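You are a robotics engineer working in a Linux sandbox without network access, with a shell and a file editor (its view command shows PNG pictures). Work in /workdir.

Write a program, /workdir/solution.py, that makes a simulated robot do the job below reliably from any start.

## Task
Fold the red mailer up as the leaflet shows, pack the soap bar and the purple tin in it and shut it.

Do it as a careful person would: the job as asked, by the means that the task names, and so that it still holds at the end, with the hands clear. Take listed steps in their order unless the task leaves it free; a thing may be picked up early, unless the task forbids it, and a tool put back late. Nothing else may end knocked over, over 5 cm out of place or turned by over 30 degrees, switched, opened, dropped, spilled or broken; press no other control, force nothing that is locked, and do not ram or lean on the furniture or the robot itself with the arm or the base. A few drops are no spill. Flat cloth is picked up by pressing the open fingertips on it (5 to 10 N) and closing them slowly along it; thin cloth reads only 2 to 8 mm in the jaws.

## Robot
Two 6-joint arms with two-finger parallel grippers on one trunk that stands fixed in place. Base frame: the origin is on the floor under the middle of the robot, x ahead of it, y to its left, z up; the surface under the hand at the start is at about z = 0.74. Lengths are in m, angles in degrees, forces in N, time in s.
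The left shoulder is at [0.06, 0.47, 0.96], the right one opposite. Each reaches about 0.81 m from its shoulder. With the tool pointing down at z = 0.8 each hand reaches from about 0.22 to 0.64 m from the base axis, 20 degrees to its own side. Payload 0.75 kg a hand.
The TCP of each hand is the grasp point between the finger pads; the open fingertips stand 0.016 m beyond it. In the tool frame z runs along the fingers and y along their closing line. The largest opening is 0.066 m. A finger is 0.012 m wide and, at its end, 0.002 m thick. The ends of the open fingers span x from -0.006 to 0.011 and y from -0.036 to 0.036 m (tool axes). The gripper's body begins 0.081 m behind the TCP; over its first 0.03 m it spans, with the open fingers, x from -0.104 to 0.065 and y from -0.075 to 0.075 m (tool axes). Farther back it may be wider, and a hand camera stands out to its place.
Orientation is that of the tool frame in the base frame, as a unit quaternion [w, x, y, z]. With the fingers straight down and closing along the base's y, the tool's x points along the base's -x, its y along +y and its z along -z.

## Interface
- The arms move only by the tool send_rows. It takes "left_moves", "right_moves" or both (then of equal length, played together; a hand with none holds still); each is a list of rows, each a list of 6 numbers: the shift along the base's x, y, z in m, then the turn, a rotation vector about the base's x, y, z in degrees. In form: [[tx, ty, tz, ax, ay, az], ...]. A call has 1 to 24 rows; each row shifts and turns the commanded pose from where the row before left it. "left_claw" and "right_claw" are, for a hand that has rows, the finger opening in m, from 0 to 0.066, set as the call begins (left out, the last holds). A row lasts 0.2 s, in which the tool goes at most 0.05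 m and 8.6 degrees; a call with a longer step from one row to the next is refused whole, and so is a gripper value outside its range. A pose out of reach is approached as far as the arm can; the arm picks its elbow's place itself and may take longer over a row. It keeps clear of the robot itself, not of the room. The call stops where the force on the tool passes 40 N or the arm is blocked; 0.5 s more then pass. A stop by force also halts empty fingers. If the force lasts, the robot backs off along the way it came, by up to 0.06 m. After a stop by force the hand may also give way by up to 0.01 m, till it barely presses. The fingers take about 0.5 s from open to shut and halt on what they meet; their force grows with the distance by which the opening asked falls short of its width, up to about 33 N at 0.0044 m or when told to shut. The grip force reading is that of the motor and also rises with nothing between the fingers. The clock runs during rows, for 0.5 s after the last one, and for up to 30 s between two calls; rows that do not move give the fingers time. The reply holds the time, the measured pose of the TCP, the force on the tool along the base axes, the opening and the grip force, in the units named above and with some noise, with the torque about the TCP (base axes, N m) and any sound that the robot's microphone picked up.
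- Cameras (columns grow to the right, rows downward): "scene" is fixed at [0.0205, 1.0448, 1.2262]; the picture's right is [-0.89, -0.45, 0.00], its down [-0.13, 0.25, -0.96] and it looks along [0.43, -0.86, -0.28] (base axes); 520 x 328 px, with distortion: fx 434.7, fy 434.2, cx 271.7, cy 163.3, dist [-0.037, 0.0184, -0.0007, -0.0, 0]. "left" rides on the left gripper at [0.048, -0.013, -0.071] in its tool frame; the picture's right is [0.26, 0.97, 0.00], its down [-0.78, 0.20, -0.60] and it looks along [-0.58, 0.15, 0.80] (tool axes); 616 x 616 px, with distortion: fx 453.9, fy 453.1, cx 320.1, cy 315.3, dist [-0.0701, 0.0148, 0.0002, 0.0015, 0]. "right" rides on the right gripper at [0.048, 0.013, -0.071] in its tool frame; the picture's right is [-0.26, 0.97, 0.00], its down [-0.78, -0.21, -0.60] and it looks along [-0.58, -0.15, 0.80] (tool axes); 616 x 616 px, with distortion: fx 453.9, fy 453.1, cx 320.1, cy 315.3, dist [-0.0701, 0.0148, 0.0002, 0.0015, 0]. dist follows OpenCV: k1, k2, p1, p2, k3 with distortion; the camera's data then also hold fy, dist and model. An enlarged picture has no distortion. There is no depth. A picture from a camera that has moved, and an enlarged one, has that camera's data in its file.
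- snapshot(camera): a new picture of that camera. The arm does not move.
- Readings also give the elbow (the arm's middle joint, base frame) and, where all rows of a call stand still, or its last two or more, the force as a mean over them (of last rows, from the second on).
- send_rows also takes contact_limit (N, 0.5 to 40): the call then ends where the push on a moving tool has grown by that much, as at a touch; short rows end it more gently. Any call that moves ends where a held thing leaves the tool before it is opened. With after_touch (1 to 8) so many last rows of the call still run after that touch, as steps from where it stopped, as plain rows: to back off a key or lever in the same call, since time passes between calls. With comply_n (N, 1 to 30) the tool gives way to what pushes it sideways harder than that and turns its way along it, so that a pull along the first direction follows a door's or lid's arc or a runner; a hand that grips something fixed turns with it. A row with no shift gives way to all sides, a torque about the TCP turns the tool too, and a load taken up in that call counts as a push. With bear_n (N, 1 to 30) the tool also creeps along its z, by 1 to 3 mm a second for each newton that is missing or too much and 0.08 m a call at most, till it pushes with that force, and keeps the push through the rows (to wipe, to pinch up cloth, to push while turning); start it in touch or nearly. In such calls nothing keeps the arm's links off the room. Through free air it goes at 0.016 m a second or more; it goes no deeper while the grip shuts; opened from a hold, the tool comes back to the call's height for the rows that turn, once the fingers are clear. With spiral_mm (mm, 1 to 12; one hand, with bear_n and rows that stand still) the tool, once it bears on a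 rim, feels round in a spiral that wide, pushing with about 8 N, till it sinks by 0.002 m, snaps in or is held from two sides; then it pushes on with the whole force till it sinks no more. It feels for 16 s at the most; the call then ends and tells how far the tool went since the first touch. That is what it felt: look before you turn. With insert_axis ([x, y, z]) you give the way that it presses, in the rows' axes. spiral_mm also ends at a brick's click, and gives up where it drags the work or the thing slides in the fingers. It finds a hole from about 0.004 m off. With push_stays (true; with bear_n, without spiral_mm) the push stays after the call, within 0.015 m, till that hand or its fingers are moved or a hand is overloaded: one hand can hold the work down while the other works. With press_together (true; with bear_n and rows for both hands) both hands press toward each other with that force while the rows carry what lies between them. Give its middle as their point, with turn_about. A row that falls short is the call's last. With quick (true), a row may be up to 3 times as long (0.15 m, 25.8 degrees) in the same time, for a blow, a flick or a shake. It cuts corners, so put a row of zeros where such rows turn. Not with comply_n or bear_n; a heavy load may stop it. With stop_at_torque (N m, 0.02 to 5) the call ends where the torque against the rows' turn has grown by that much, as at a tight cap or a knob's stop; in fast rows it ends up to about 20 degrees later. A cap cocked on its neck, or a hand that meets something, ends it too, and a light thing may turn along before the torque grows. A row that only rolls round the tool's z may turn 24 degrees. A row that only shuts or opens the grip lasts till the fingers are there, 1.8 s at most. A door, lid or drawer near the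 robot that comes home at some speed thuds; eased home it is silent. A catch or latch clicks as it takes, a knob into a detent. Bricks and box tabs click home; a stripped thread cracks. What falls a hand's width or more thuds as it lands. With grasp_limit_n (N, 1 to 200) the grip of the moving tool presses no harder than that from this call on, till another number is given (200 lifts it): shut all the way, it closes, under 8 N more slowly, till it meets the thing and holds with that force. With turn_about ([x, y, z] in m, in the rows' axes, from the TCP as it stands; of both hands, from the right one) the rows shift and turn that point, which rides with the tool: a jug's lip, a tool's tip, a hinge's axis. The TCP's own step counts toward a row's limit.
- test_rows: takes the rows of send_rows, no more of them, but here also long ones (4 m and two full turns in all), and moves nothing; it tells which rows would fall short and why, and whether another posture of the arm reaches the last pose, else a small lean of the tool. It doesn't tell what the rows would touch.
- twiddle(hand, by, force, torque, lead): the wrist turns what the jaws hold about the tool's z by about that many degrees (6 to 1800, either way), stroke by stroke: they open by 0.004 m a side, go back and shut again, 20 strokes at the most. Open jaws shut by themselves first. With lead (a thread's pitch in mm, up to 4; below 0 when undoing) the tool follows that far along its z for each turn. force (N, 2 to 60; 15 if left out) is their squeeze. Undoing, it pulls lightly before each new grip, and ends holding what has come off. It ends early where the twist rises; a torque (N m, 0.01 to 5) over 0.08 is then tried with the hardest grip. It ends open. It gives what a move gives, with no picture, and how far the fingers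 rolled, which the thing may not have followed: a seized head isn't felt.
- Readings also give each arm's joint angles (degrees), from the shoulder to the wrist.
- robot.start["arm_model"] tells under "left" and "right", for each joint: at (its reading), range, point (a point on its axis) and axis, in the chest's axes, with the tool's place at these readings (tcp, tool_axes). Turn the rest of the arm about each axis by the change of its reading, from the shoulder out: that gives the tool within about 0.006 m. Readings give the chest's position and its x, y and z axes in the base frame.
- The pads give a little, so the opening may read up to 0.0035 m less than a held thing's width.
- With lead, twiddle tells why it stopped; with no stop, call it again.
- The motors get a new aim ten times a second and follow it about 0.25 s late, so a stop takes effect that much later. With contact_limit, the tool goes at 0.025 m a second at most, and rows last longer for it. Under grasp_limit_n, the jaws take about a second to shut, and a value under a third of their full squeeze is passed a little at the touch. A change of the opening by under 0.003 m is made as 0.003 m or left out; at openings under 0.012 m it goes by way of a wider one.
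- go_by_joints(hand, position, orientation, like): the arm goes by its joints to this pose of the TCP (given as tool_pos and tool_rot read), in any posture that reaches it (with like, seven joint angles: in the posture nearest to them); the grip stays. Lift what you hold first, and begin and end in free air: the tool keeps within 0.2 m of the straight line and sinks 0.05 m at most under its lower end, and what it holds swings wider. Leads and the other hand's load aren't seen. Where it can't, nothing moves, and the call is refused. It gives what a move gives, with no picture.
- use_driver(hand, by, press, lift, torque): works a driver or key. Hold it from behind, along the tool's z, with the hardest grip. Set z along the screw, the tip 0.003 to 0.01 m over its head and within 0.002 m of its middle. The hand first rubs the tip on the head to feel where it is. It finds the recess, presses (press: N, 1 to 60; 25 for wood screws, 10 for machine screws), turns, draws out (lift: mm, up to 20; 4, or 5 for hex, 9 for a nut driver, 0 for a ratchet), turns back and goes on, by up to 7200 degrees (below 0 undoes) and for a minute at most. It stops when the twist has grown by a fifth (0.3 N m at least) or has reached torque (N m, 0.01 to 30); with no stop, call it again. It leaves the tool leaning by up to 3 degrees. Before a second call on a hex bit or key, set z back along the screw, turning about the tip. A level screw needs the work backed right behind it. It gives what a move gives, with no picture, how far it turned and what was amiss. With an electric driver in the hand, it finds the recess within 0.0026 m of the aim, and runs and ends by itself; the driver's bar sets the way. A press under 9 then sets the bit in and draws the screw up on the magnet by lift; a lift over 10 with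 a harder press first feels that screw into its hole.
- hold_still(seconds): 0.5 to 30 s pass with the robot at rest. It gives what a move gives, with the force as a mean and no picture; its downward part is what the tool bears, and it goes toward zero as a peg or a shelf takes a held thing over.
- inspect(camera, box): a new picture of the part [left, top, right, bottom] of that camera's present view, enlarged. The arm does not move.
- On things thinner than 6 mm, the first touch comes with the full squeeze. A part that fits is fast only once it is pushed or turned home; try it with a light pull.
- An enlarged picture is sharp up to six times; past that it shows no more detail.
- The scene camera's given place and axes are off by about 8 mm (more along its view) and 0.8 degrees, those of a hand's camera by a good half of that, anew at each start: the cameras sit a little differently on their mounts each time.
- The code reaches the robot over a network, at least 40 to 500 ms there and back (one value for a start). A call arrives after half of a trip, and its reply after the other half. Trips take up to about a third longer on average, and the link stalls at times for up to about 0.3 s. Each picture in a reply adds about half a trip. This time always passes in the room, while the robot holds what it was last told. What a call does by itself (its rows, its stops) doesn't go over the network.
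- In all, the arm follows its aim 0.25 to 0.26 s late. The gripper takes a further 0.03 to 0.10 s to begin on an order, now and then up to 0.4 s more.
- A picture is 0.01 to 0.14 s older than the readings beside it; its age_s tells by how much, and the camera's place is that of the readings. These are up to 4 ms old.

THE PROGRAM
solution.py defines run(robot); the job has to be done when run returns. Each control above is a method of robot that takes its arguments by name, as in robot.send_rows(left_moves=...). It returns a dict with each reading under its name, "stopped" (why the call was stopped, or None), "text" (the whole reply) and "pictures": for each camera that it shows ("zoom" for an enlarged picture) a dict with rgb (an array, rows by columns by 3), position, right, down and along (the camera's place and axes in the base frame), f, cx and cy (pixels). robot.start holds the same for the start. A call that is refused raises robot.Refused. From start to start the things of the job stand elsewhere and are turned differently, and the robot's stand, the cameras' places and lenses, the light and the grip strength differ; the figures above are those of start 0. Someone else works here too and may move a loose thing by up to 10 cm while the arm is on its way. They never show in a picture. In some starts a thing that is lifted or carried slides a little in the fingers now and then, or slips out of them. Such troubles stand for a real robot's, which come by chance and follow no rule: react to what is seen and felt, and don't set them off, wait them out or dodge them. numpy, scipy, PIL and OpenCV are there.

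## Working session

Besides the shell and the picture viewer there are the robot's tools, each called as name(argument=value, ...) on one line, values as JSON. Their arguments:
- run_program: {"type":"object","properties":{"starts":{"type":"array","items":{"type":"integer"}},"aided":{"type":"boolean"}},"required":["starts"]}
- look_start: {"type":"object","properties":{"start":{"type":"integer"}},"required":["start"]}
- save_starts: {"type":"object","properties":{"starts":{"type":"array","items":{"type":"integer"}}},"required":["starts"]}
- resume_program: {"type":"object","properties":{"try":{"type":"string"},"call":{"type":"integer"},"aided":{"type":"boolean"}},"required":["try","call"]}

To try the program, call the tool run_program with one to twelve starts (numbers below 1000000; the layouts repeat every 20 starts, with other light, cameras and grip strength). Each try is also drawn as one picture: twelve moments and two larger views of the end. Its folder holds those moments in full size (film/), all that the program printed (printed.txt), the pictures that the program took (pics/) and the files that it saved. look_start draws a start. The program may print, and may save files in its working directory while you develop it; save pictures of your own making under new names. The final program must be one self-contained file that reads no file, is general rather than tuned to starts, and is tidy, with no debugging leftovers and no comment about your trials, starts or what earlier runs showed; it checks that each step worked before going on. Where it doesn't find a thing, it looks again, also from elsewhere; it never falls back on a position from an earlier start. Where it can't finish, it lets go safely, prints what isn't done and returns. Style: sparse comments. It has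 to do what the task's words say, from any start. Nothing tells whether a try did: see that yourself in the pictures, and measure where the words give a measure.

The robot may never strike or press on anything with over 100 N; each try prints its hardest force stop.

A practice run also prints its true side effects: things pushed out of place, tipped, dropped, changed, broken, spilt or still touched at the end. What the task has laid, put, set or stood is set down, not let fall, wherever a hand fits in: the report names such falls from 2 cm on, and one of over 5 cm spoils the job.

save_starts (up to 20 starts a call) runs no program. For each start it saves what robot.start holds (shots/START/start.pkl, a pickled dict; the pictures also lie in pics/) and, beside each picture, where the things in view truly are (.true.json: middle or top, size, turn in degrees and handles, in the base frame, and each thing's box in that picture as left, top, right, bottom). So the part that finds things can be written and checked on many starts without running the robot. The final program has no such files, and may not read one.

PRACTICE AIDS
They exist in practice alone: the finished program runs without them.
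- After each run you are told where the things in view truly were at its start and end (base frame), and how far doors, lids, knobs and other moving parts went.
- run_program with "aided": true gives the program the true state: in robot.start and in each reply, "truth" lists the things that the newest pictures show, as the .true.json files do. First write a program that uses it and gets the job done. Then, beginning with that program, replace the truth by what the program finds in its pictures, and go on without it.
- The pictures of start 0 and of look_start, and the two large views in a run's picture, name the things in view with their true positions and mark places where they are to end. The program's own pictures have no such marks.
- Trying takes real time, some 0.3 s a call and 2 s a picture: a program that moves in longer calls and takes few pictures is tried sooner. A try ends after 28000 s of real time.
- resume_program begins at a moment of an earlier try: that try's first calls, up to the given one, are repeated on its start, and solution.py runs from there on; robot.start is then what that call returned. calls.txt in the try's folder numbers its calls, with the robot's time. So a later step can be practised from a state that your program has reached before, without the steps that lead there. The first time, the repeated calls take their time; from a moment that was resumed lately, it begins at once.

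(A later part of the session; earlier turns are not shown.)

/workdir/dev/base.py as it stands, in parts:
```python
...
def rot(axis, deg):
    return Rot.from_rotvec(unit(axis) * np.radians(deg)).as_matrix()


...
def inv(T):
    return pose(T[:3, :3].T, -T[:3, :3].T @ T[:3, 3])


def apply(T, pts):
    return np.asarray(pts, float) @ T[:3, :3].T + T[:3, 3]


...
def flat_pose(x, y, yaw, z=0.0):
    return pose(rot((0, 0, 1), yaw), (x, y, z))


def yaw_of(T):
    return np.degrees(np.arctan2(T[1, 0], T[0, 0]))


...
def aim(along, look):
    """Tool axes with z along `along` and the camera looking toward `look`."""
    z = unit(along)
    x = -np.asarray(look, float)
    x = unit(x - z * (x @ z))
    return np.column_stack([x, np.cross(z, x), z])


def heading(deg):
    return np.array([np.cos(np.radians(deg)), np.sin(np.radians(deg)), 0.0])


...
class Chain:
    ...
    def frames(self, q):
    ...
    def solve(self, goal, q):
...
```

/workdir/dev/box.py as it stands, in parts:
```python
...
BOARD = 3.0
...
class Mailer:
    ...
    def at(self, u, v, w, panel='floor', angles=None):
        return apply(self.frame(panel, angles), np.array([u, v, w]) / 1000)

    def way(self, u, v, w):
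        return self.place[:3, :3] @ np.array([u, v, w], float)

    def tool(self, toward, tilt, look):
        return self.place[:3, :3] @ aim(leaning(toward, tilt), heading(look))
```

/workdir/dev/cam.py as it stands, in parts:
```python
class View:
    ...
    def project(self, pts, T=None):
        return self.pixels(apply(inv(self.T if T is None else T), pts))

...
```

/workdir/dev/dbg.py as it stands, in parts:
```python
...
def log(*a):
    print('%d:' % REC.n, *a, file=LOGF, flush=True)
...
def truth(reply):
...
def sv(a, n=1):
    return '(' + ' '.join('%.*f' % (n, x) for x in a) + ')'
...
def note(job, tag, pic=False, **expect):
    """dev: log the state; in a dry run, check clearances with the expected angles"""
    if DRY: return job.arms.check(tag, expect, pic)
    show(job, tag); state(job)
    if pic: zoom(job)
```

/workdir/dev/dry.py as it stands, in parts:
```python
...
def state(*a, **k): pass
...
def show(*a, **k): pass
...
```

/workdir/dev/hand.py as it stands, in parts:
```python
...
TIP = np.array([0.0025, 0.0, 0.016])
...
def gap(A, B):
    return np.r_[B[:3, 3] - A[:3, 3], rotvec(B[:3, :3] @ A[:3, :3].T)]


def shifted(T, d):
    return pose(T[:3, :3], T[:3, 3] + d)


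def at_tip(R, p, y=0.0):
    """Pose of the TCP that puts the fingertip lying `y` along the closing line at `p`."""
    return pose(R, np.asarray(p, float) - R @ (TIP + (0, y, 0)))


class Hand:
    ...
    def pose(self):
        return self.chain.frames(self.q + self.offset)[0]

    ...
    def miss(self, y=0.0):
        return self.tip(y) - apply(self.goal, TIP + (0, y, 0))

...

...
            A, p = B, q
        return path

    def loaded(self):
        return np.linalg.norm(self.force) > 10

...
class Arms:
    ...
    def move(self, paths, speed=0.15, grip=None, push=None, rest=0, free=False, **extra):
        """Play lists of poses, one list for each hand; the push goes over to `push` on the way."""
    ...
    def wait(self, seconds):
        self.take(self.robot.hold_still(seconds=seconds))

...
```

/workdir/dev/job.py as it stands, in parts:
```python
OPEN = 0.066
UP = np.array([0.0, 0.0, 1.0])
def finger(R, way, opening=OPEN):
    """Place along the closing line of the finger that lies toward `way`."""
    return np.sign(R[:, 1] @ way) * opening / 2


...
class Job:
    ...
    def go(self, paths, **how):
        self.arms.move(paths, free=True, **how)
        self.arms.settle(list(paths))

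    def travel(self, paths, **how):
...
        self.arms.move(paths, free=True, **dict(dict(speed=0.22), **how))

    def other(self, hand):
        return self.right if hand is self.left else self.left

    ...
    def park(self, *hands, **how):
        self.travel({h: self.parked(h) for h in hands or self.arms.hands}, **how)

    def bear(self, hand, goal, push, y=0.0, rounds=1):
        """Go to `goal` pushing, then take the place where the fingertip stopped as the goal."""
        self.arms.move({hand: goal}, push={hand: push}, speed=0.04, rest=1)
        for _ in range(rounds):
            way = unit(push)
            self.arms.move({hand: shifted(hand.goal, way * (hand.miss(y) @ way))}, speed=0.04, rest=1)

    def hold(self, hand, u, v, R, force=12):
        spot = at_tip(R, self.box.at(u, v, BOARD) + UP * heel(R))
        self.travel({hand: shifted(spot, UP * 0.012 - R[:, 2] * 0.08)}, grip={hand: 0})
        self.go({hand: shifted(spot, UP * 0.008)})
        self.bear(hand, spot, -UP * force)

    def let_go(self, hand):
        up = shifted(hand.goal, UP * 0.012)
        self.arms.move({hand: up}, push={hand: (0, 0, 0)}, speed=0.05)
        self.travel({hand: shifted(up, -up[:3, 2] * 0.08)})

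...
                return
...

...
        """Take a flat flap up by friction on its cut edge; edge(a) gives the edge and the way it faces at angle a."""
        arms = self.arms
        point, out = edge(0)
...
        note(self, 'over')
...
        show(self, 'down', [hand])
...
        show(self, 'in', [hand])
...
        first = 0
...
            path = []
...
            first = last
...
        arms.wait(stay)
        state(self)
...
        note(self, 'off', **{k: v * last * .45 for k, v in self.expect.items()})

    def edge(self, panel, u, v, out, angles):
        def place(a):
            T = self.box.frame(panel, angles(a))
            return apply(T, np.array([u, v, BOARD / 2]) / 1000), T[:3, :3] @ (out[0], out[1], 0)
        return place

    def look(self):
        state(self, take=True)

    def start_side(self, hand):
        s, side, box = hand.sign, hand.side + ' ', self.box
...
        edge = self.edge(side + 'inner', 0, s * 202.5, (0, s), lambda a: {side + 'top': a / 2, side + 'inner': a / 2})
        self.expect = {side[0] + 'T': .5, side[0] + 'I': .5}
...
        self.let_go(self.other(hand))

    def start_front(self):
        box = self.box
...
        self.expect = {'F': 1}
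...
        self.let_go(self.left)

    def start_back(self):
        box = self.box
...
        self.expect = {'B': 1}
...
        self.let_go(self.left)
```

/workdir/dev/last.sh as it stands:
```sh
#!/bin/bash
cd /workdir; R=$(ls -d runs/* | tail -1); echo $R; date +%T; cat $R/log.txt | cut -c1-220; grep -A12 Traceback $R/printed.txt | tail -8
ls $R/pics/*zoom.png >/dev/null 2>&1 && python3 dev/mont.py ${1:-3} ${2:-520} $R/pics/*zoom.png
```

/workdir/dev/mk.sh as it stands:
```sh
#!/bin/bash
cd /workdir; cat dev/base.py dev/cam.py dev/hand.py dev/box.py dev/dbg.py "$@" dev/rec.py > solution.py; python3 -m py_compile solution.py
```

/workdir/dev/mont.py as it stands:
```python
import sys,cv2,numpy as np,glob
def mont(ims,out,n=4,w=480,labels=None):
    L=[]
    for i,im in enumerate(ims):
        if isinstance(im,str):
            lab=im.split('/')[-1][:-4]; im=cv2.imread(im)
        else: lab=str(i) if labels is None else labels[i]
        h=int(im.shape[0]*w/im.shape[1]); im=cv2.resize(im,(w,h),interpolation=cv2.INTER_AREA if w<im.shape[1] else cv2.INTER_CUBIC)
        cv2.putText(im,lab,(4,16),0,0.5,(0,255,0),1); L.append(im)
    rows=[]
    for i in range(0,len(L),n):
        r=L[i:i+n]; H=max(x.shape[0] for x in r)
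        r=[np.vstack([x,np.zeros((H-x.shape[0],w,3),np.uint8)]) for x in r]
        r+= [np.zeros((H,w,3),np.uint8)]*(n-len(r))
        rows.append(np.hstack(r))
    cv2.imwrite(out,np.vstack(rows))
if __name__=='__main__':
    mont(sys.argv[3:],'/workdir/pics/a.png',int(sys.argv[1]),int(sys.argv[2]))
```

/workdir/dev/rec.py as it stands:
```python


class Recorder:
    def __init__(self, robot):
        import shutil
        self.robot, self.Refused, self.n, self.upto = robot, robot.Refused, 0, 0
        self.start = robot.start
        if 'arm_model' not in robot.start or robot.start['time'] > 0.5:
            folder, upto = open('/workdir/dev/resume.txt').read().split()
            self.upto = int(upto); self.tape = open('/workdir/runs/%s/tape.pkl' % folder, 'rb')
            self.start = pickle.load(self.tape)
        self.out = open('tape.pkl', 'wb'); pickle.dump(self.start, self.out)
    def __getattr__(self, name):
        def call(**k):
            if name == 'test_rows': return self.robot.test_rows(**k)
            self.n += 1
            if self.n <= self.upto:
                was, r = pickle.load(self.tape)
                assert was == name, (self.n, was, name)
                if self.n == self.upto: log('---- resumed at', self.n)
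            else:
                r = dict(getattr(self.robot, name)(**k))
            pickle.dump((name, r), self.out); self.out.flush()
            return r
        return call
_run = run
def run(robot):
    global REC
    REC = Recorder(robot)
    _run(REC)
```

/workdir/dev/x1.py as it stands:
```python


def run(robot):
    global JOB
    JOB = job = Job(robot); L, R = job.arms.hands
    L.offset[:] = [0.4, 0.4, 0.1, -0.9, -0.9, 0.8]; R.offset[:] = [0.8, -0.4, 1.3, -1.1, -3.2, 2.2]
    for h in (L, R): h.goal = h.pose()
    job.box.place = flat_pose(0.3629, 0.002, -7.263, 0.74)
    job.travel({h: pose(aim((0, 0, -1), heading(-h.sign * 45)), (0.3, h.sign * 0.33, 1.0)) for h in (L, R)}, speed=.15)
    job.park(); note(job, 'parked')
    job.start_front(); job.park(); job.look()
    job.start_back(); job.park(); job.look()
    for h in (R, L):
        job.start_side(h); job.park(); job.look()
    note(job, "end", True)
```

```bash
cd /workdir
python3 - <<'E'
import re
s=open('dev/hand.py').read()
s=s.replace('''    def loaded(self):''','''    def posture(self, T):
        """Joint angles for a pose, with the wrist unflipped and clear of its stops."""
        wrist = T[:3, 3] - 0.205 * T[:3, 2] - self.chain.point[0]
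        tries = [self.chain.solve(T, [-np.degrees(np.arctan2(wrist[1], wrist[0])), 30, 70, 0, 70, roll]) for roll in (0, -120, 120)]
        return min(tries, key=lambda t: t[1] * 1000 + abs(t[0][3]) / 90 + abs(t[0][5]) / 400)[0]

    def route(self, poses):
        """Straight lines for the fingertip, with the wrist turning the way that its stops allow."""
        path, A, p = [], self.goal, self.q_goal + self.offset
        for B in poses:
            q = self.posture(B)
            n = int(np.abs(q - p).max() / 15) + 1
            for t in np.arange(1, n) / n:
                path.append(at_tip(self.chain.frames(p + (q - p) * t)[0][:3, :3], apply(A, TIP) * (1 - t) + apply(B, TIP) * t))
            path.append(B)
            A, p = B, q
        return path

    def loaded(self):''')
open('dev/hand.py','w').write(s)
s=open('dev/job.py').read()
s=s.replace('''        self.arms.move(paths, free=True, **dict(dict(speed=0.22), **how))''','''        paths = {h: h.route(p if isinstance(p, list) else [p]) for h, p in paths.items()}
        self.arms.move(paths, free=True, **dict(dict(speed=0.22), **how))''')
a=s.index('    def prise('); b=s.index('    def edge(')
s=s[:a]+'''    def press(self, hand, way, force, within=1.5):
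        """Trim the push until the force that the arm reads along `way` is right."""
        for _ in range(5):
            short = force + hand.force @ way
            if abs(short) < within:
                return
            self.arms.move({}, push={hand: hand.push + way * short * 0.5}, rest=2)

    def prise(self, hand, edge, R, top, stay, turn=0):
        """Take a flat flap up by friction on its cut edge; edge(a) gives the edge and the way it faces at angle a."""
        arms = self.arms
        point, out = edge(0)
        y = finger(R, out)
        start = at_tip(R, point + out * 0.005 - UP * BOARD / 2000, y)
        self.travel({hand: shifted(start, UP * 0.06)}, grip={hand: OPEN})
        self.go({hand: shifted(start, UP * 0.006)})
        note(self, 'over')
        self.bear(hand, start, -UP * 1.5, y, rounds=0)
        show(self, 'down', [hand])
        self.press(hand, -UP, 3)
        show(self, 'trim', [hand])
        arms.move({}, grip={hand: 0}, rest=2, grasp_limit_n=8)
        show(self, 'in', [hand])
        here = shifted(hand.goal, UP * (hand.miss(y) @ UP))
        tip = apply(here, TIP + (0, y, 0))
        first = 0
        for last in (6, 15, 30, 45, top):
            path = []
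            for a in np.linspace(first, last, 4)[1:]:
                d = edge(a)[0] - point
                path.append(at_tip(rot(np.cross(out, UP), turn * a / top) @ R, tip + d - out * (d @ out) * 0.5, y))
            arms.move({hand: path}, push={hand: (0, 0, 0)}, speed=0.02)
            first = last
            note(self, 'at %d' % last, last == top, **{k: v * last for k, v in self.expect.items()})
        arms.wait(stay)
        state(self)
        arms.move({hand: shifted(hand.goal, out * 0.004)}, grip={hand: OPEN}, speed=0.05, grasp_limit_n=200)
        self.travel({hand: shifted(hand.goal, UP * 0.05)})
        note(self, 'off', **{k: v * last * .45 for k, v in self.expect.items()})

'''+s[b:]
a=s.index('    def start_side(')
s=s[:a]+'''    def start_side(self, hand):
        s, side, box = hand.sign, hand.side + ' ', self.box
        self.hold(self.other(hand), 0, s * 20, box.tool(s * 90, 35, 0))
        edge = self.edge(side + 'inner', 0, s * 202.5, (0, s), lambda a: {side + 'top': a / 2, side + 'inner': a / 2})
        self.expect = {side[0] + 'T': .5, side[0] + 'I': .5}
        self.prise(hand, edge, box.tool(-s * 90, 8, 0), 65, 2)
        self.let_go(self.other(hand))

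    def start_front(self):
        box = self.box
        self.hold(self.left, 40, -15, box.tool(-110, 40, -20))
        edge = self.edge('front', -108.5, -25, (-1, 0), lambda a: {'front': a})
        self.expect = {'F': 1}
        self.prise(self.right, edge, box.tool(0, 8, -90), 60, 2)
        self.let_go(self.left)

    def start_back(self):
        box = self.box
        self.hold(self.left, -20, -50, box.tool(-80, 40, 0))
        edge = self.edge('back', 106, -101, (1, 0), lambda a: {'back': a})
        self.expect = {'B': 1}
        self.prise(self.right, edge, box.tool(180, 8, -90), 60, 2)
        self.let_go(self.left)
'''
open('dev/job.py','w').write(s)
s=open('dev/x1.py').read()
a=s.index('    for h in (R, L):')
s=s[:a]+'''    job.start_front(); job.park(); job.look()
    job.start_back(); job.park(); job.look()
    for h in (R, L):
        job.start_side(h); job.park(); job.look()
    note(job, "end", True)
'''
open('dev/x1.py','w').write(s)
E
time python3 dev/dry.py dev/job.py dev/x1.py
```

```text
parked            | q [32, 0, 116, 10, 59, -63] [32, 0, 116, 10, 59, -63]
over             l box 4 f+1-B@0.4; l table 23 rail-@0.4; r box 6 f-1-F@1.0; r plat 20 rail-p@1.0; hands 30 rail-rail@1.0; r lim 5 q6-@1.0 | q [68, 44, 81, -10, 53, 170]
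at 6             l box 4 f+1-B@0.1; l table 23 rail-@0.1; r box -2 f-1-F@0.9; r plat 20 rail-p@0.1; r lim 4 q6-@0.1 | q [68, 44, 81, -10, 53, 170]
at 15            l box 4 f+1-B@1.0; l table 23 rail-@1.0; r box 7 f-1-F@1.0; r plat 22 rail-p@1.0; r lim 5 q6-@1.0; hands 29 rail-rail@1.0 | q [67, 43, 81, -9, 54, 170]
at 30            l box 4 f+1-B@1.0; l table 23 rail-@1.0; r box 11 f-1-F@1.0; r plat 27 rail-p@1.0; r lim 6 q6-@1.0; hands 28 rail-rail@1.0 | q [67, 42, 81, -9, 56, 169]
at 45            l box 4 f+1-B@1.0; l table 23 rail-@1.0; r box 12 f-1-F@1.0; hands 27 rail-rail@1.0 | q [67, 41, 80, -9, 58, 169]
at 60            l box 4 f+1-B@1.0; l table 23 rail-@1.0; r box 10 f-1-F@1.0; hands 24 rail-rail@1.0 | q [66, 40, 79, -9, 59, 168]
off              l box 4 f+1-B@0.2; l table 23 rail-@0.2; r box 16 f-1-F@0.2; hands 28 rail-rail@0.2 | q [66, 35, 77, -8, 65, 167]
over             l box 13 f+1-B@0.0; l table 22 rail-@0.6; r box 5 f+1-rW@1.0; hands 22 rail-rail@1.0 | q [42, 50, 68, 7, 67, 136]
at 6             l box 14 rail-F@0.1; l table 22 rail-@0.1; r box -2 f+1-rW@0.8; hands 23 rail-rail@1.0 | q [42, 50, 68, 7, 67, 136]
at 15            l box 14 rail-F@1.0; l table 22 rail-@1.0; r box 7 f+1-rBe@1.0; hands 22 rail-rail@1.0 | q [42, 49, 68, 7, 68, 136]
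at 30            l box 14 rail-F@1.0; l table 22 rail-@1.0; r box 11 f+1-rBe@1.0; hands 22 rail-rail@1.0 | q [42, 48, 69, 7, 69, 137]
at 45            l box 14 rail-F@1.0; l table 22 rail-@1.0; r box 8 rail-lid@1.0; hands 26 rail-rail@1.0 | q [42, 46, 69, 7, 70, 137]
at 60            l box 14 rail-F@1.0; l table 22 rail-@1.0; r box -6 rail-lid@1.0 | q [43, 45, 70, 7, 70, 138]
off              l box 14 rail-F@0.2; l table 22 rail-@0.2; r box -16 f+1-rW@0.2; hands 28 rail-f-1@0.2 | q [43, 41, 67, 6, 77, 138]
over             l box 25 rail-F@0.0; r box 6 f-1-rI@1.0 | q [44, 29, 112, 9, 34, 44]
at 6             r box -2 f-1-rI@0.9 | q [44, 29, 112, 9, 34, 44]
at 15            r box 7 f-1-rI@1.0 | q [44, 27, 111, 9, 35, 44]
at 30            r box 11 f-1-rI@1.0 | q [44, 26, 111, 8, 37, 45]
at 45            r box 12 f-1-rI@1.0 | q [45, 25, 110, 8, 40, 46]
at 65            r box 8 f-1-rI@1.0 | q [45, 24, 108, 7, 42, 47]
off              r box 18 f-1-rI@0.2 | q [45, 18, 106, 6, 50, 48]
over             l box 6 f+1-lI@1.0 | q [39, 33, 102, 11, 41, 24]
at 6             l box -2 f+1-lI@0.9 | q [39, 33, 102, 11, 41, 24]
at 15            l box 7 f+1-lI@1.0 | q [39, 32, 102, 10, 42, 24]
at 30            l box 11 f+1-lI@1.0 | q [39, 31, 102, 10, 44, 25]
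at 45            l box 12 f+1-lI@1.0 | q [40, 29, 101, 9, 46, 26]
at 65            l box 8 f+1-lI@1.0 | q [40, 29, 99, 9, 48, 27]
off              l box 18 f+1-lI@0.2 | q [40, 23, 98, 8, 55, 28]
end               | q [32, 0, 116, 10, 59, -63] [32, 0, 116, 10, 59, -63]
real	0m5.806s
user	0m5.718s
sys	0m0.140s
```

```bash
cd /workdir; sed -i 's/self.prise(self.right, edge, box.tool(180, 8, -90), 60, 2)/self.prise(self.right, edge, box.tool(180, 8, -90), 60, 2, 20)/; s/self.hold(self.left, -20, -50, box.tool(-80, 40, 0))/self.hold(self.left, -25, -40, box.tool(-70, 40, 0))/' dev/job.py
python3 - <<'E'
s=open('/workdir/dev/job.py').read()
s=s.replace("self.travel({hand: shifted(hand.goal, UP * 0.05)})","self.travel({hand: shifted(hand.goal, -hand.goal[:3, 2] * 0.05)})")
open('/workdir/dev/job.py','w').write(s)
E
python3 dev/dry.py dev/job.py dev/x1.py | sed -n 9,15p; dev/mk.sh dev/job.py dev/x1.py
```

```text
over             l box 7 rail-F@0.6; l table 21 rail-@0.6; r box 5 f+1-rW@1.0; l q5 13 -@0.6 | q [42, 50, 68, 7, 67, 136]
at 6             l box 7 rail-F@0.1; l table 21 rail-@0.1; l q5 13 -@0.1; r box -2 f+1-rW@0.8 | q [42, 49, 70, 5, 65, 137]
at 15            l box 7 rail-F@1.0; l table 21 rail-@1.0; l q5 13 -@1.0; r box 4 f+1-rBe@1.0 | q [44, 47, 73, 3, 62, 139]
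at 30            l box 7 rail-F@1.0; l table 21 rail-@1.0; l q5 13 -@1.0; r box 7 f+1-rBe@1.0 | q [45, 44, 77, -2, 58, 144]
at 45            l box 7 rail-F@1.0; l table 21 rail-@1.0; l q5 13 -@1.0; r box 7 f+1-rBe@1.0; hands 28 rail-rail@1.0 | q [47, 41, 82, -7, 54, 149]
at 60            l box 7 rail-F@1.0; l table 21 rail-@1.0; l q5 13 -@1.0; r box 4 f+1-rBe@1.0; hands 24 rail-cam@1.0 | q [50, 38, 86, -13, 50, 155]
off              l box 7 rail-F@0.2; l table 21 rail-@0.2; l q5 13 -@0.2; r box -15 f+1-rW@0.2; hands 27 rail-rail@0.2 | q [50, 33, 85, -12, 56, 154]
```

run_program(starts=[1], aided=true)

```text
start 1: the program ran to its end; ended at 200 s after 143 calls; force stops 0; side effects: none; picture: runs/018_start1/film.png
truly, at the start (base frame, m): red mailer middle [0.363, 0.002, 0.741], turned -97.0 degrees; soap bar middle [0.655, 0.265, 0.749], turned -63.0 degrees; red mailer inside top [0.367, 0.001, 0.743], turned -97.0 degrees; purple tin middle [0.62, -0.215, 0.749], turned 115.0 degrees; red mailer right outer wall middle [0.348, -0.113, 0.741], turned to -0.0 degrees (shut 90.0, open 0.0); red mailer right wall top middle [0.345, -0.144, 0.741], turned to 0.0 degrees (shut 90.0, open 0.0); red mailer right front ear middle [0.27, -0.096, 0.741], turned to -0.0 degrees (shut 90.0, open 0.0); red mailer right inner wall middle [0.341, -0.174, 0.741], turned to 0.0 degrees (shut 90.0, open 0.0); red mailer right back ear middle [0.429, -0.116, 0.741], turned to 0.0 degrees (shut 90.0, open 0.0); red mailer front wall middle [0.282, 0.012, 0.741], turned to 0.0 degrees (shut 90.0, open 0.0); red mailer back wall middle [0.444, -0.008, 0.741], turned to -0.0 degrees (shut 90.0, open 0.0); red mailer right lid wing middle [0.512,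 -0.115, 0.741], turned to 0.0 degrees (shut 90.0, open 0.0); red mailer lid middle [0.523, -0.018, 0.741], turned to -0.0 degrees (shut 90.0, open 0.0); red mailer left outer wall middle [0.378, 0.117, 0.741], turned to -0.0 degrees (shut 90.0, open 0.0); red mailer left front ear middle [0.297, 0.12, 0.741], turned to -0.0 degrees (shut 90.0, open 0.0); red mailer left back ear middle [0.456, 0.1, 0.741], turned to 0.0 degrees (shut 90.0, open 0.0)
truly, at the end (base frame, m): red mailer middle [0.363, -0.001, 0.742], turned -101.0 degrees; soap bar middle [0.655, 0.265, 0.749], turned -63.0 degrees; red mailer inside top [0.367, -0.002, 0.743], turned -101.0 degrees; purple tin middle [0.62, -0.215, 0.749], turned 115.0 degrees; red mailer left inner wall middle [0.397, 0.17, 0.754], turned to 26.4 degrees (shut 90.0, open 0.0); red mailer right inner wall middle [0.329, -0.175, 0.742], turned to -0.0 degrees (shut 90.0, open 0.0); orange salt slab middle [0.33, -0.384, 0.753], turned -94.0 degrees; red mailer right wall top middle [0.335, -0.145, 0.742], turned to -0.0 degrees (shut 90.0, open 0.0); red mailer left wall top middle [0.392, 0.143, 0.742], turned to 0.6 degrees (shut 90.0, open 0.0); pink salt slab middle [0.42, -0.386, 0.753], turned -94.0 degrees; red mailer left front ear middle [0.306, 0.121, 0.742], turned to 0.1 degrees (shut 90.0, open 0.0); red mailer right outer wall middle [0.341, -0.115, 0.742], turned to 0.0 degrees (shut 90.0, open 0.0); red mailer left outer wall middle [0.386, 0.112, 0.742], turned to 0.0 degrees (shut 90.0, open 0.0); red mailer right back ear middle [0.421, -0.123, 0.742], turned to 1.2 degrees (shut 90.0, open 0.0); red mailer right front ear middle [0.264, -0.092, 0.742], turned to 0.0 degrees (shut 90.0, open 0.0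); red salt slab middle [0.515, -0.386, 0.753], turned -86.0 degrees
truly, parts that move: red mailer right outer wall turns from 90 (shut) to 0 (open) degrees: -0 at the start, -0 to 0.1 on the way, 0 at the end; red mailer right wall top turns from 90 (shut) to 0 (open) degrees: 0 at the start, 0 to 0 on the way, -0 at the end; red mailer right front ear turns from 90 (shut) to 0 (open) degrees: -0 at the start, -0 to -0 on the way, 0 at the end; red mailer right inner wall turns from 90 (shut) to 0 (open) degrees: 0 at the start, 0 to 0 on the way, -0 at the end; red mailer right back ear turns from 90 (shut) to 0 (open) degrees: 0 at the start, 0 to 1.3 on the way, 1.2 at the end; red mailer front wall turns from 90 (shut) to 0 (open) degrees: 0 at the start, 0 to 0.8 on the way, 0.4 at the end; red mailer back wall turns from 90 (shut) to 0 (open) degrees: -0 at the start, -0 to 8.7 on the way, -0 at the end; red mailer right lid wing turns from 90 (shut) to 0 (open) degrees: 0 at the start, 0 to 0 on the way, 0 at the end
```

```bash
cd /workdir; dev/last.sh 2 640 | sed 's/ ?.*//'
```

```text
runs/018_start1
18:02:25
2: parked  
3:       box (0.363 0.002 0.741) -7.0 moved (0 0) 0.3 tilt 0 
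14: over | l (41 -13 1) e(1 2 -0) F(-6 7 26) w0.0 | r (-81 -25 10) e(-1 0 -1) F(0 -2 -2) w66.1  
15:       box (0.363 0.002 0.741) -7.2 moved (0 -0) 0.0 tilt 0 
16: down | r (-80 -23 5) e(0 2 0) F(-2 -3 5) w66.1  
17: trim | r (-81 -23 5) e(0 2 1) F(-2 -4 4) w66.1  
18: in | r (-91 -21 2) e(-11 4 -3) F(-5 -1 2) w14.3  
19: at 6 | l (47 -11 2) e(7 4 0) F(1 -1 18) w0.0 | r (-93 -22 3) e(-12 3 -5) F(-7 4 -2) w6.7  
20:       box (0.373 0.001 0.741) -6.5 moved (10 0) 0.7 tilt 0 
21: at 15 | l (48 -11 1) e(8 4 -0) F(-0 3 22) w0.0 | r (-80 -26 11) e(0 -1 -6) F(0 1 -2) w0.0  
22:       box (0.374 0.001 0.741) -6.3 moved (12 0) 1.0 tilt 0 
23: at 30 | l (48 -11 1) e(8 4 -0) F(-1 4 23) w0.0 | r (-78 -28 23) e(-1 -3 -6) F(0 0 -3) w0.0  
24:       box (0.374 0.001 0.741) -6.3 moved (12 0) 1.0 tilt 0 
25: at 45 | l (48 -11 1) e(8 4 -0) F(-2 3 23) w0.0 | r (-73 -28 35) e(-1 -3 -6) F(-0 0 -2) w0.0  
26:       box (0.374 0.001 0.741) -6.3 moved (12 0) 1.0 tilt 0 
27: at 60 | l (48 -11 1) e(8 4 -0) F(-1 4 23) w0.0 | r (-67 -27 43) e(-0 -2 -6) F(-0 -0 -3) w0.0  
28:       box (0.374 0.001 0.741) -6.3 moved (12 0) 1.0 tilt 0 
31:       box (0.374 0.001 0.741) -6.3 moved (12 0) 1.0 tilt 0 
33: off | l (48 -11 1) e(8 4 -0) F(-0 4 24) w0.0 | r (-78 -26 93) e(0 -1 -6) F(0 -0 -2) w65.8  
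34:       box (0.374 0.001 0.741) -6.3 moved (12 0) 1.0 tilt 0 
39:       box (0.369 0.004 0.742) -6.0 moved (6 3) 1.3 tilt 0 
47: over | l (-26 -41 3) e(-1 -1 -0) F(-5 9 24) w0.0 | r (78 -100 10) e(-0 1 -0) F(-4 -3 1) w65.8  
48:       box (0.370 0.002 0.741) -6.2 moved (1 -2) -0.2 tilt 0 
49: down | r (78 -101 3) e(-1 -0 -1) F(-2 -2 3) w65.5  
49: trim | r (78 -101 3) e(-1 -0 -1) F(-2 -2 3) w65.5  
50: in | r (93 -109 2) e(15 -8 -2) F(4 -3 1) w19.9  
51: at 6 | l (-28 -44 3) e(-3 -4 -0) F(-5 7 23) w0.0 | r (93 -112 3) e(15 -11 -4) F(14 1 -2) w16.2  
52:       box (0.368 -0.001 0.741) -8.7 moved (-1 -5) -2.7 tilt 0 B=2
53: at 15 | l (-28 -44 3) e(-3 -4 -0) F(-5 6 22) w0.0 | r (93 -113 9) e(16 -12 -4) F(15 2 -3) w12.3  
54:       box (0.367 -0.001 0.741) -9.3 moved (-1 -6) -3.3 tilt 0 B=9
55: at 30 | l (-29 -44 3) e(-4 -4 -0) F(-4 3 20) w0.0 | r (74 -102 17) e(-0 -1 -6) F(4 3 -2) w0.0  
56:       box (0.366 -0.002 0.741) -9.9 moved (-2 -6) -3.9 tilt 0 
57: at 45 | l (-29 -44 3) e(-4 -4 -0) F(-4 4 21) w0.0 | r (69 -102 26) e(-1 -1 -5) F(4 4 -1) w0.0  
58:       box (0.366 -0.002 0.741) -9.9 moved (-2 -6) -3.9 tilt 0 
59: at 60 | l (-29 -44 3) e(-4 -4 -0) F(-5 7 23) w0.0 | r (65 -102 32) e(-1 -1 -5) F(4 4 -2) w0.0  
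60:       box (0.366 -0.002 0.741) -9.9 moved (-2 -6) -3.9 tilt 0 
63:       box (0.366 -0.002 0.741) -9.9 moved (-2 -6) -3.9 tilt 0 
65: off | l (-29 -44 3) e(-4 -4 -0) F(-6 6 23) w0.0 | r (59 -102 80) e(-0 -1 -6) F(1 1 -2) w66.1  
66:       box (0.366 -0.002 0.741) -9.9 moved (-2 -6) -3.9 tilt 0 
71:       box (0.365 0.003 0.742) -10.0 moved (-4 -2) -4.0 tilt 0 
83: over | l (-0 -21 2) e(-0 -1 0) F(-7 9 24) w0.0 | r (-0 -174 11) e(-0 1 0) F(-0 0 -2) w66.1  
84:       box (0.366 0.000 0.741) -10.4 moved (2 -3) -0.4 tilt 0 
85: down | r (2 -172 7) e(2 3 2) F(-2 -2 10) w66.1  
86: trim | r (2 -172 7) e(2 3 2) F(-2 -3 4) w66.1  
87: in | r (3 -171 7) e(3 4 2) F(-1 -1 1) w0.0  
88: at 6 | l (-0 -21 1) e(-0 -1 -0) F(-5 10 24) w0.0 | r (2 -174 11) e(2 1 -1) F(1 0 -3) w0.0  
89:       box (0.367 0.000 0.741) -10.4 moved (2 -3) -0.4 tilt 0 
90: at 15 | l (0 -21 1) e(0 -1 -0) F(-6 10 24) w0.0 | r (1 -173 19) e(1 1 -1) F(1 0 -3) w0.0  
91:       box (0.367 0.000 0.741) -10.4 moved (2 -3) -0.4 tilt 0 
92: at 30 | l (0 -21 1) e(0 -1 -0) F(-5 9 26) w0.0 | r (-0 -171 33) e(-0 0 -1) F(-1 -1 -3) w0.0  
93:       box (0.367 0.000 0.741) -10.4 moved (2 -3) -0.4 tilt 0 
94: at 45 | l (0 -21 1) e(0 -1 -0) F(-5 10 25) w0.0 | r (0 -167 45) e(0 -0 -1) F(-0 -0 -3) w0.0  
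95:       box (0.367 0.000 0.741) -10.4 moved (2 -3) -0.4 tilt 0 
96: at 65 | l (0 -21 1) e(0 -1 -0) F(-5 10 25) w0.0 | r (-0 -160 56) e(-0 -0 -1) F(-0 -1 -2) w0.0  
97:       box (0.367 0.000 0.741) -10.4 moved (2 -3) -0.4 tilt 0 
100:       box (0.367 0.000 0.741) -10.4 moved (2 -3) -0.4 tilt 0 
102: off | l (0 -21 1) e(0 -1 -0) F(-6 9 26) w0.0 | r (0 -170 105) e(0 -0 -2) F(-1 -1 -2) w65.8  
103:       box (0.367 0.000 0.741) -10.4 moved (3 -3) -0.4 tilt 0 
107:       box (0.364 0.002 0.742) -11.0 moved (-1 -1) -1.0 tilt 0 
118: over | l (1 175 10) e(1 -0 -1) F(3 -2 -1) w65.5 | r (0 19 2) e(0 -1 0) F(-5 -9 24) w0.0  
119:       box (0.365 0.003 0.741) -10.7 moved (1 1) 0.3 tilt 0 
120: down | l (-2 175 4) e(-2 1 -1) F(1 -1 2) w65.5  
120: trim | l (-2 175 4) e(-2 1 -1) F(1 -1 2) w65.5  
121: in | l (-1 189 -0) e(-1 14 -5) F(-0 8 5) w27.2  
122: at 6 | l (-1 191 -1) e(-1 16 -7) F(3 10 -3) w24.1 | r (1 19 2) e(1 -1 0) F(-8 -12 29) w0.0  
123:       box (0.365 0.003 0.741) -10.6 moved (1 1) 0.4 tilt 0 
124: at 15 | l (-1 191 5) e(-1 17 -9) F(0 15 -2) w22.7 | r (1 19 2) e(1 -1 0) F(-7 -12 26) w0.0  
125:       box (0.365 0.003 0.741) -10.6 moved (1 1) 0.4 tilt 0 lO=3
126: at 30 | l (1 187 24) e(1 16 -5) F(-2 14 2) w20.4 | r (1 19 3) e(1 -1 0) F(-5 -9 24) w0.0  
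127:       box (0.365 0.003 0.741) -11.1 moved (1 0) -0.1 tilt 0 lT=12 lI=14
128: at 45 | l (3 175 43) e(3 8 3) F(-4 8 7) w12.9 | r (1 19 2) e(1 -1 0) F(-5 -7 23) w0.0  
129:       box (0.366 0.003 0.741) -11.4 moved (2 1) -0.4 tilt 0 lT=8 lI=46
130: at 65 | l (1 159 53) e(1 -0 2) F(0 2 -2) w0.0 | r (1 19 3) e(1 -1 0) F(-5 -9 24) w0.0  
131:       box (0.366 0.002 0.741) -11.4 moved (2 0) -0.4 tilt 0 lI=26
134:       box (0.366 0.003 0.741) -11.4 moved (2 1) -0.4 tilt 0 lI=26
136: off | l (0 170 99) e(0 -0 -2) F(-1 -0 -3) w65.8 | r (2 19 3) e(2 -1 0) F(-5 -7 25) w0.0  
137:       box (0.366 0.003 0.741) -11.4 moved (2 1) -0.4 tilt 0 lI=26
141:       box (0.363 -0.001 0.742) -11.0 moved (-0 -4) -0.0 tilt 0 lI=26
141: end  
142:       box (0.363 -0.001 0.742) -11.0 moved (0 0) -0.0 tilt 0 lI=26
```

```bash
cd /workdir
cat > dev/x2.py <<'E'


def run(robot):
    global JOB
    JOB = job = Job(robot); L, R = job.arms.hands; arms = job.arms; box = job.box
    L.offset[:] = [0.4, 0.4, 0.1, -0.9, -0.9, 0.8]; R.offset[:] = [0.8, -0.4, 1.3, -1.1, -3.2, 2.2]
    for h in (L, R): h.goal = h.pose()
    job.box.place = flat_pose(0.3629, 0.002, -7.263, 0.74)
    job.travel({h: pose(aim((0, 0, -1), heading(-h.sign * 45)), (0.3, h.sign * 0.33, 1.0)) for h in (L, R)}, speed=.15)
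    job.park()
    job.hold(L, 40, -15, box.tool(-110, 40, -20))
    out = box.way(-1, 0, 0)
    def row(tag):
        b, ang, m, T = truth(robot.snapshot(camera='scene'))
        p = apply(inv(box.place), R.tip(y)); g = apply(inv(box.place), apply(R.goal, TIP + (0, y, 0)))
        e = np.degrees(box.place[:3, :3].T @ gap(R.goal, R.pose())[3:])
        d = inv(box.place) @ b
        log(tag, 'tip', sv(p * 1000), 'goal', sv(g * 1000, 0), 'rot', sv(e), 'F', sv(box.place[:3, :3].T @ R.force, 0), 'edge z %.1f' % (54.5 * np.sin(np.radians(ang.get('front', np.nan)))), 'box', sv(d[:2, 3] * 1000, 0), '%.1f' % yaw_of(d))
    for over, tilt in ((4, 6), (8, 6), (12, 6), (8, 14)):
        log('== over', over, 'tilt', tilt)
        state(job, take=True)
        Rt = box.tool(0, tilt, -90); y = finger(Rt, out)
        start = at_tip(Rt, box.at(-114, -25, 0), y)
        job.travel({R: shifted(start, UP * 0.03)}, grip={R: OPEN})
        job.go({R: shifted(start, UP * 0.005)})
        job.bear(R, start, -UP * 2, y, rounds=0); job.press(R, -UP, 4); row('down')
        arms.move({R: shifted(R.goal, -out * (0.005 + over / 1000))}, speed=0.03, rest=2); row('in')
        if over == 8:
            v = View(robot.snapshot(camera='right')['pictures']['right']); c = v.project(apply(R.read, TIP + (0, y, 0)))
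            robot.inspect(camera='right', box=[int(x) for x in (c[0] - 50, c[1] - 50, c[0] + 50, c[1] + 50)])
        z0 = R.tip(y)[2]
        for k in range(9):
            arms.move({R: shifted(R.goal, UP * 0.002)}, push={R: (0, 0, 0)}, speed=0.02); row('up')
            if R.tip(y)[2] - z0 > 0.009: break
        if over == 8: robot.inspect(camera='right', box=[int(x) for x in (c[0] - 50, c[1] - 50, c[0] + 50, c[1] + 50)])
        arms.move({R: shifted(R.goal, out * (0.007 + over / 1000))}, speed=0.05)
    job.let_go(L); job.park()
E
dev/mk.sh dev/job.py dev/x2.py
```

```text
(no output)
```

run_program(starts=[1], aided=true)

```text
start 1: the program crashed; ended at 82 s after 102 calls; force stops 0; side effects: gift box is still touched; picture: runs/019_start1/film.png
truly, at the start (base frame, m): red mailer middle [0.363, 0.002, 0.741], turned -97.0 degrees; soap bar middle [0.655, 0.265, 0.749], turned -63.0 degrees; red mailer inside top [0.367, 0.001, 0.743], turned -97.0 degrees; purple tin middle [0.62, -0.215, 0.749], turned 115.0 degrees; red mailer right outer wall middle [0.348, -0.113, 0.741], turned to -0.0 degrees (shut 90.0, open 0.0); red mailer right wall top middle [0.345, -0.144, 0.741], turned to 0.0 degrees (shut 90.0, open 0.0); red mailer right front ear middle [0.27, -0.096, 0.741], turned to -0.0 degrees (shut 90.0, open 0.0); red mailer right inner wall middle [0.341, -0.174, 0.741], turned to 0.0 degrees (shut 90.0, open 0.0); red mailer right back ear middle [0.429, -0.116, 0.741], turned to 0.0 degrees (shut 90.0, open 0.0); red mailer front wall middle [0.282, 0.012, 0.741], turned to 0.0 degrees (shut 90.0, open 0.0); red mailer back wall middle [0.444, -0.008, 0.741], turned to -0.0 degrees (shut 90.0, open 0.0);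 red mailer right lid wing middle [0.512, -0.115, 0.741], turned to 0.0 degrees (shut 90.0, open 0.0); red mailer lid middle [0.523, -0.018, 0.741], turned to -0.0 degrees (shut 90.0, open 0.0); red mailer left outer wall middle [0.378, 0.117, 0.741], turned to -0.0 degrees (shut 90.0, open 0.0); red mailer left front ear middle [0.297, 0.12, 0.741], turned to -0.0 degrees (shut 90.0, open 0.0); red mailer left back ear middle [0.456, 0.1, 0.741], turned to 0.0 degrees (shut 90.0, open 0.0)
truly, at the end (base frame, m): red mailer middle [0.366, -0.001, 0.741], turned -97.0 degrees; soap bar middle [0.655, 0.265, 0.749], turned -63.0 degrees; red mailer inside top [0.37, -0.001, 0.743], turned -97.0 degrees; purple tin middle [0.62, -0.215, 0.749], turned 115.0 degrees; red mailer back wall middle [0.447, -0.011, 0.742], turned to 0.0 degrees (shut 90.0, open 0.0); red mailer front wall middle [0.285, 0.009, 0.742], turned to -0.0 degrees (shut 90.0, open 0.0); red mailer right front ear middle [0.273, -0.099, 0.742], turned to 0.0 degrees (shut 90.0, open 0.0); red mailer right back ear middle [0.432, -0.119, 0.742], turned to 0.0 degrees (shut 90.0, open 0.0); red mailer left back ear middle [0.459, 0.097, 0.742], turned to 0.0 degrees (shut 90.0, open 0.0); red mailer lid middle [0.526, -0.021, 0.742], turned to -0.0 degrees (shut 90.0, open 0.0); red mailer right outer wall middle [0.351, -0.116, 0.742], turned to 0.0 degrees (shut 90.0, open 0.0); red mailer left outer wall middle [0.38, 0.114, 0.742], turned to 0.0 degrees (shut 90.0, open 0.0); red mailer left front ear middle [0.3, 0.117, 0.742], turned to 0.0 degrees (shut 90.0, open 0.0); red mailer right wall top middle [0.347, -0.147, 0.742], turned to -0.0 degrees (shut 90.0, open 0.0); red mailer right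 lid wing middle [0.515, -0.117, 0.742], turned to -0.0 degrees (shut 90.0, open 0.0); red mailer left lid wing middle [0.539, 0.075, 0.742], turned to 0.0 degrees (shut 90.0, open 0.0)
truly, parts that move: red mailer right outer wall turns from 90 (shut) to 0 (open) degrees: -0 at the start, -0 to -0 on the way, 0 at the end; red mailer right wall top turns from 90 (shut) to 0 (open) degrees: 0 at the start, 0 to 0 on the way, -0 at the end; red mailer right front ear turns from 90 (shut) to 0 (open) degrees: -0 at the start, -0 to -0 on the way, 0 at the end; red mailer right inner wall turns from 90 (shut) to 0 (open) degrees: 0 at the start, 0 to 0 on the way, -0 at the end; red mailer right back ear turns from 90 (shut) to 0 (open) degrees: 0 at the start, 0 to 0 on the way, 0 at the end; red mailer front wall turns from 90 (shut) to 0 (open) degrees: 0 at the start, 0 to 7.8 on the way, -0 at the end; red mailer back wall turns from 90 (shut) to 0 (open) degrees: -0 at the start, -0 to -0 on the way, 0 at the end; red mailer right lid wing turns from 90 (shut) to 0 (open) degrees: 0 at the start, 0 to 0 on the way, -0 at the end
Traceback (most recent call last):
  File "solution.py", line 630, in run
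    _run(REC)
    ~~~~^^^^^
  File "solution.py", line 587, in run
    job.travel({R: shifted(start, UP * 0.03)}, grip={R: OPEN})
    ~~~~~~~~~~^^^^^^^^^^^^^^^^^^^^^^^^^^^^^^^^^^^^^^^^^^^^^^^^
  File "solution.py", line 463, in travel
    self.arms.move(paths, free=True, **dict(dict(speed=0.22), **how))
    ~~~~~~~~~~~~~~^^^^^^^^^^^^^^^^^^^^^^^^^^^^^^^^^^^^^^^^^^^^^^^^^^^
  File "solution.py", line 298, in move
    rows[h].append(h.row(blend(p[i], p[i + 1], s - i), first + (last - first) * t))
                   ~~~~~^^^^^^^^^^^^^^^^^^^^^^^^^^^^^^^^^^^^^^^^^^^^^^^^^^^^^^^^^^
  File "solution.py", line 256, in row
    raise Trouble('the %s hand cannot reach %s' % (self.side, np.round(goal[:3, 3], 3)))
<run_path>.Trouble: the right hand cannot reach [ 0.3 -0.   0.8]
```

```bash
cd /workdir; dev/last.sh 4 400 | sed 's/ ?.*//'
```

```text
runs/019_start1
18:21:08
9: == over 4 tilt 6
10:       box (0.364 0.001 0.741) -7.2 moved (1 -1) 0.0 tilt 0 
19: down tip (-115.2 -25.9 0.3) goal (-114 -25 0) rot (-0.0 0.3 0.0) F (-1 -3 5) edge z 0.0 box (0 -1) 0.1
21: in tip (-106.4 -24.5 2.3) goal (-105 -25 0) rot (0.2 0.2 0.3) F (-3 -4 1) edge z 0.0 box (0 -1) 0.1
23: up tip (-103.9 -24.3 3.7) goal (-105 -25 2) rot (0.1 0.2 -0.1) F (-1 -1 -0) edge z 0.0 box (0 -1) 0.1
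25: up tip (-103.9 -24.6 4.3) goal (-105 -25 4) rot (-0.0 0.2 -0.1) F (-2 -2 -2) edge z 0.0 box (0 -1) 0.1
27: up tip (-103.8 -25.1 4.7) goal (-105 -25 6) rot (-0.2 0.4 -0.1) F (0 -0 -2) edge z 0.0 box (0 -1) 0.1
29: up tip (-103.7 -25.7 5.2) goal (-105 -25 8) rot (-0.4 0.3 -0.1) F (0 1 -2) edge z 0.0 box (0 -1) 0.1
31: up tip (-103.9 -26.2 5.6) goal (-105 -25 10) rot (-0.5 0.4 -0.1) F (-0 0 -3) edge z 0.0 box (0 -1) 0.1
33: up tip (-103.7 -25.9 8.2) goal (-105 -25 12) rot (-0.5 0.4 -0.1) F (0 1 -3) edge z 0.0 box (0 -1) 0.1
35: up tip (-103.3 -25.3 11.7) goal (-105 -25 14) rot (-0.1 0.3 -0.1) F (1 2 -3) edge z 0.0 box (0 -1) 0.1
36: == over 8 tilt 6
37:       box (0.364 0.000 0.741) -7.1 moved (0 -1) 0.1 tilt 0 
46: down tip (-113.6 -24.9 0.2) goal (-114 -25 0) rot (0.2 0.1 0.0) F (-2 -3 3) edge z 0.0 box (0 -0) -0.3
48: in tip (-99.9 -22.3 4.0) goal (-101 -25 0) rot (0.3 -0.1 0.1) F (-2 -5 1) edge z 0.0 box (0 -0) -0.3
52: up tip (-99.6 -23.4 4.0) goal (-101 -25 2) rot (0.2 -0.0 0.1) F (-1 -2 -1) edge z 0.0 box (0 -0) -0.3
54: up tip (-99.5 -23.6 4.2) goal (-101 -25 4) rot (0.0 -0.0 0.1) F (1 0 -2) edge z 0.0 box (0 -0) -0.3
56: up tip (-99.5 -24.0 4.5) goal (-101 -25 6) rot (-0.0 0.0 0.1) F (1 1 -2) edge z 0.0 box (0 -0) -0.3
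58: up tip (-99.8 -24.4 5.0) goal (-101 -25 8) rot (-0.2 0.0 0.1) F (1 1 -3) edge z 0.0 box (0 -0) -0.3
60: up tip (-99.8 -25.1 6.0) goal (-101 -25 10) rot (-0.4 0.2 0.1) F (-0 1 -1) edge z 0.0 box (0 -0) -0.3
62: up tip (-99.5 -24.7 9.1) goal (-101 -25 12) rot (-0.2 0.0 0.1) F (0 2 -1) edge z 0.0 box (0 -0) -0.3
64: up tip (-99.3 -24.2 11.1) goal (-101 -25 14) rot (-0.2 0.0 0.1) F (2 3 -2) edge z 0.0 box (0 -0) -0.3
66: up tip (-99.3 -24.6 12.6) goal (-101 -25 16) rot (-0.2 0.0 0.1) F (0 2 -2) edge z 0.0 box (0 -0) -0.3
68: up tip (-99.3 -24.7 14.6) goal (-101 -25 18) rot (-0.2 0.0 0.1) F (0 2 -3) edge z 0.0 box (0 -1) -0.3
70: == over 12 tilt 6
71:       box (0.365 0.000 0.741) -7.2 moved (1 -1) -0.1 tilt 0 
80: down tip (-113.4 -22.1 0.4) goal (-114 -25 0) rot (0.4 -0.5 0.2) F (-1 -4 5) edge z 0.0 box (0 0) 0.0
82: in tip (-107.1 -23.3 0.2) goal (-97 -25 0) rot (-0.3 0.8 0.5) F (-7 -6 4) edge z 0.0 box (0 -0) 0.1
84: up tip (-106.9 -23.3 0.2) goal (-97 -25 2) rot (-0.3 0.8 0.6) F (-5 1 -2) edge z 0.1 box (0 -0) 0.2
86: up tip (-106.5 -23.4 0.8) goal (-97 -25 4) rot (-0.5 0.8 0.5) F (-5 -1 -2) edge z 0.9 box (0 -0) 0.1
88: up tip (-106.3 -23.6 1.2) goal (-97 -25 6) rot (-0.5 0.8 0.5) F (-5 0 -3) edge z 1.2 box (0 -0) 0.1
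90: up tip (-106.0 -23.6 1.6) goal (-97 -25 8) rot (-0.6 0.8 0.6) F (-5 2 -3) edge z 1.6 box (0 -0) 0.1
92: up tip (-105.9 -23.7 2.4) goal (-97 -25 10) rot (-0.6 0.8 0.6) F (-4 2 -3) edge z 2.3 box (0 -0) 0.1
94: up tip (-106.0 -23.8 3.7) goal (-97 -25 12) rot (-0.6 0.8 0.6) F (-4 2 -4) edge z 3.7 box (1 -0) 0.0
96: up tip (-106.0 -23.8 5.7) goal (-97 -25 14) rot (-0.6 0.8 0.6) F (-3 4 -4) edge z 5.8 box (1 -0) 0.0
98: up tip (-105.8 -23.6 7.6) goal (-97 -25 16) rot (-0.5 0.8 0.5) F (-4 3 -4) edge z 7.4 box (1 -0) 0.0
100: up tip (-101.9 -23.7 12.0) goal (-97 -25 18) rot (-0.3 0.5 0.4) F (1 2 -3) edge z -0.0 box (1 -0) 0.0
101: == over 8 tilt 14
102:       box (0.366 -0.001 0.741) -7.2 moved (1 -1) 0.0 tilt 0 
  File "solution.py", line 630, in run
    _run(REC)
    ~~~~^^^^^
  File "solution.py", line 587, in run
    job.travel({R: shifted(start, UP * 0.03)}, grip={R: OPEN})
    ~~~~~~~~~~^^^^^^^^^^^^^^^^^^^^^^^^^^^^^^^^^^^^^^^^^^^^^^^^
  File "solution.py", line 463, in travel
    self.arms.move(paths, free=True, **dict(dict(speed=0.22), **how))
```

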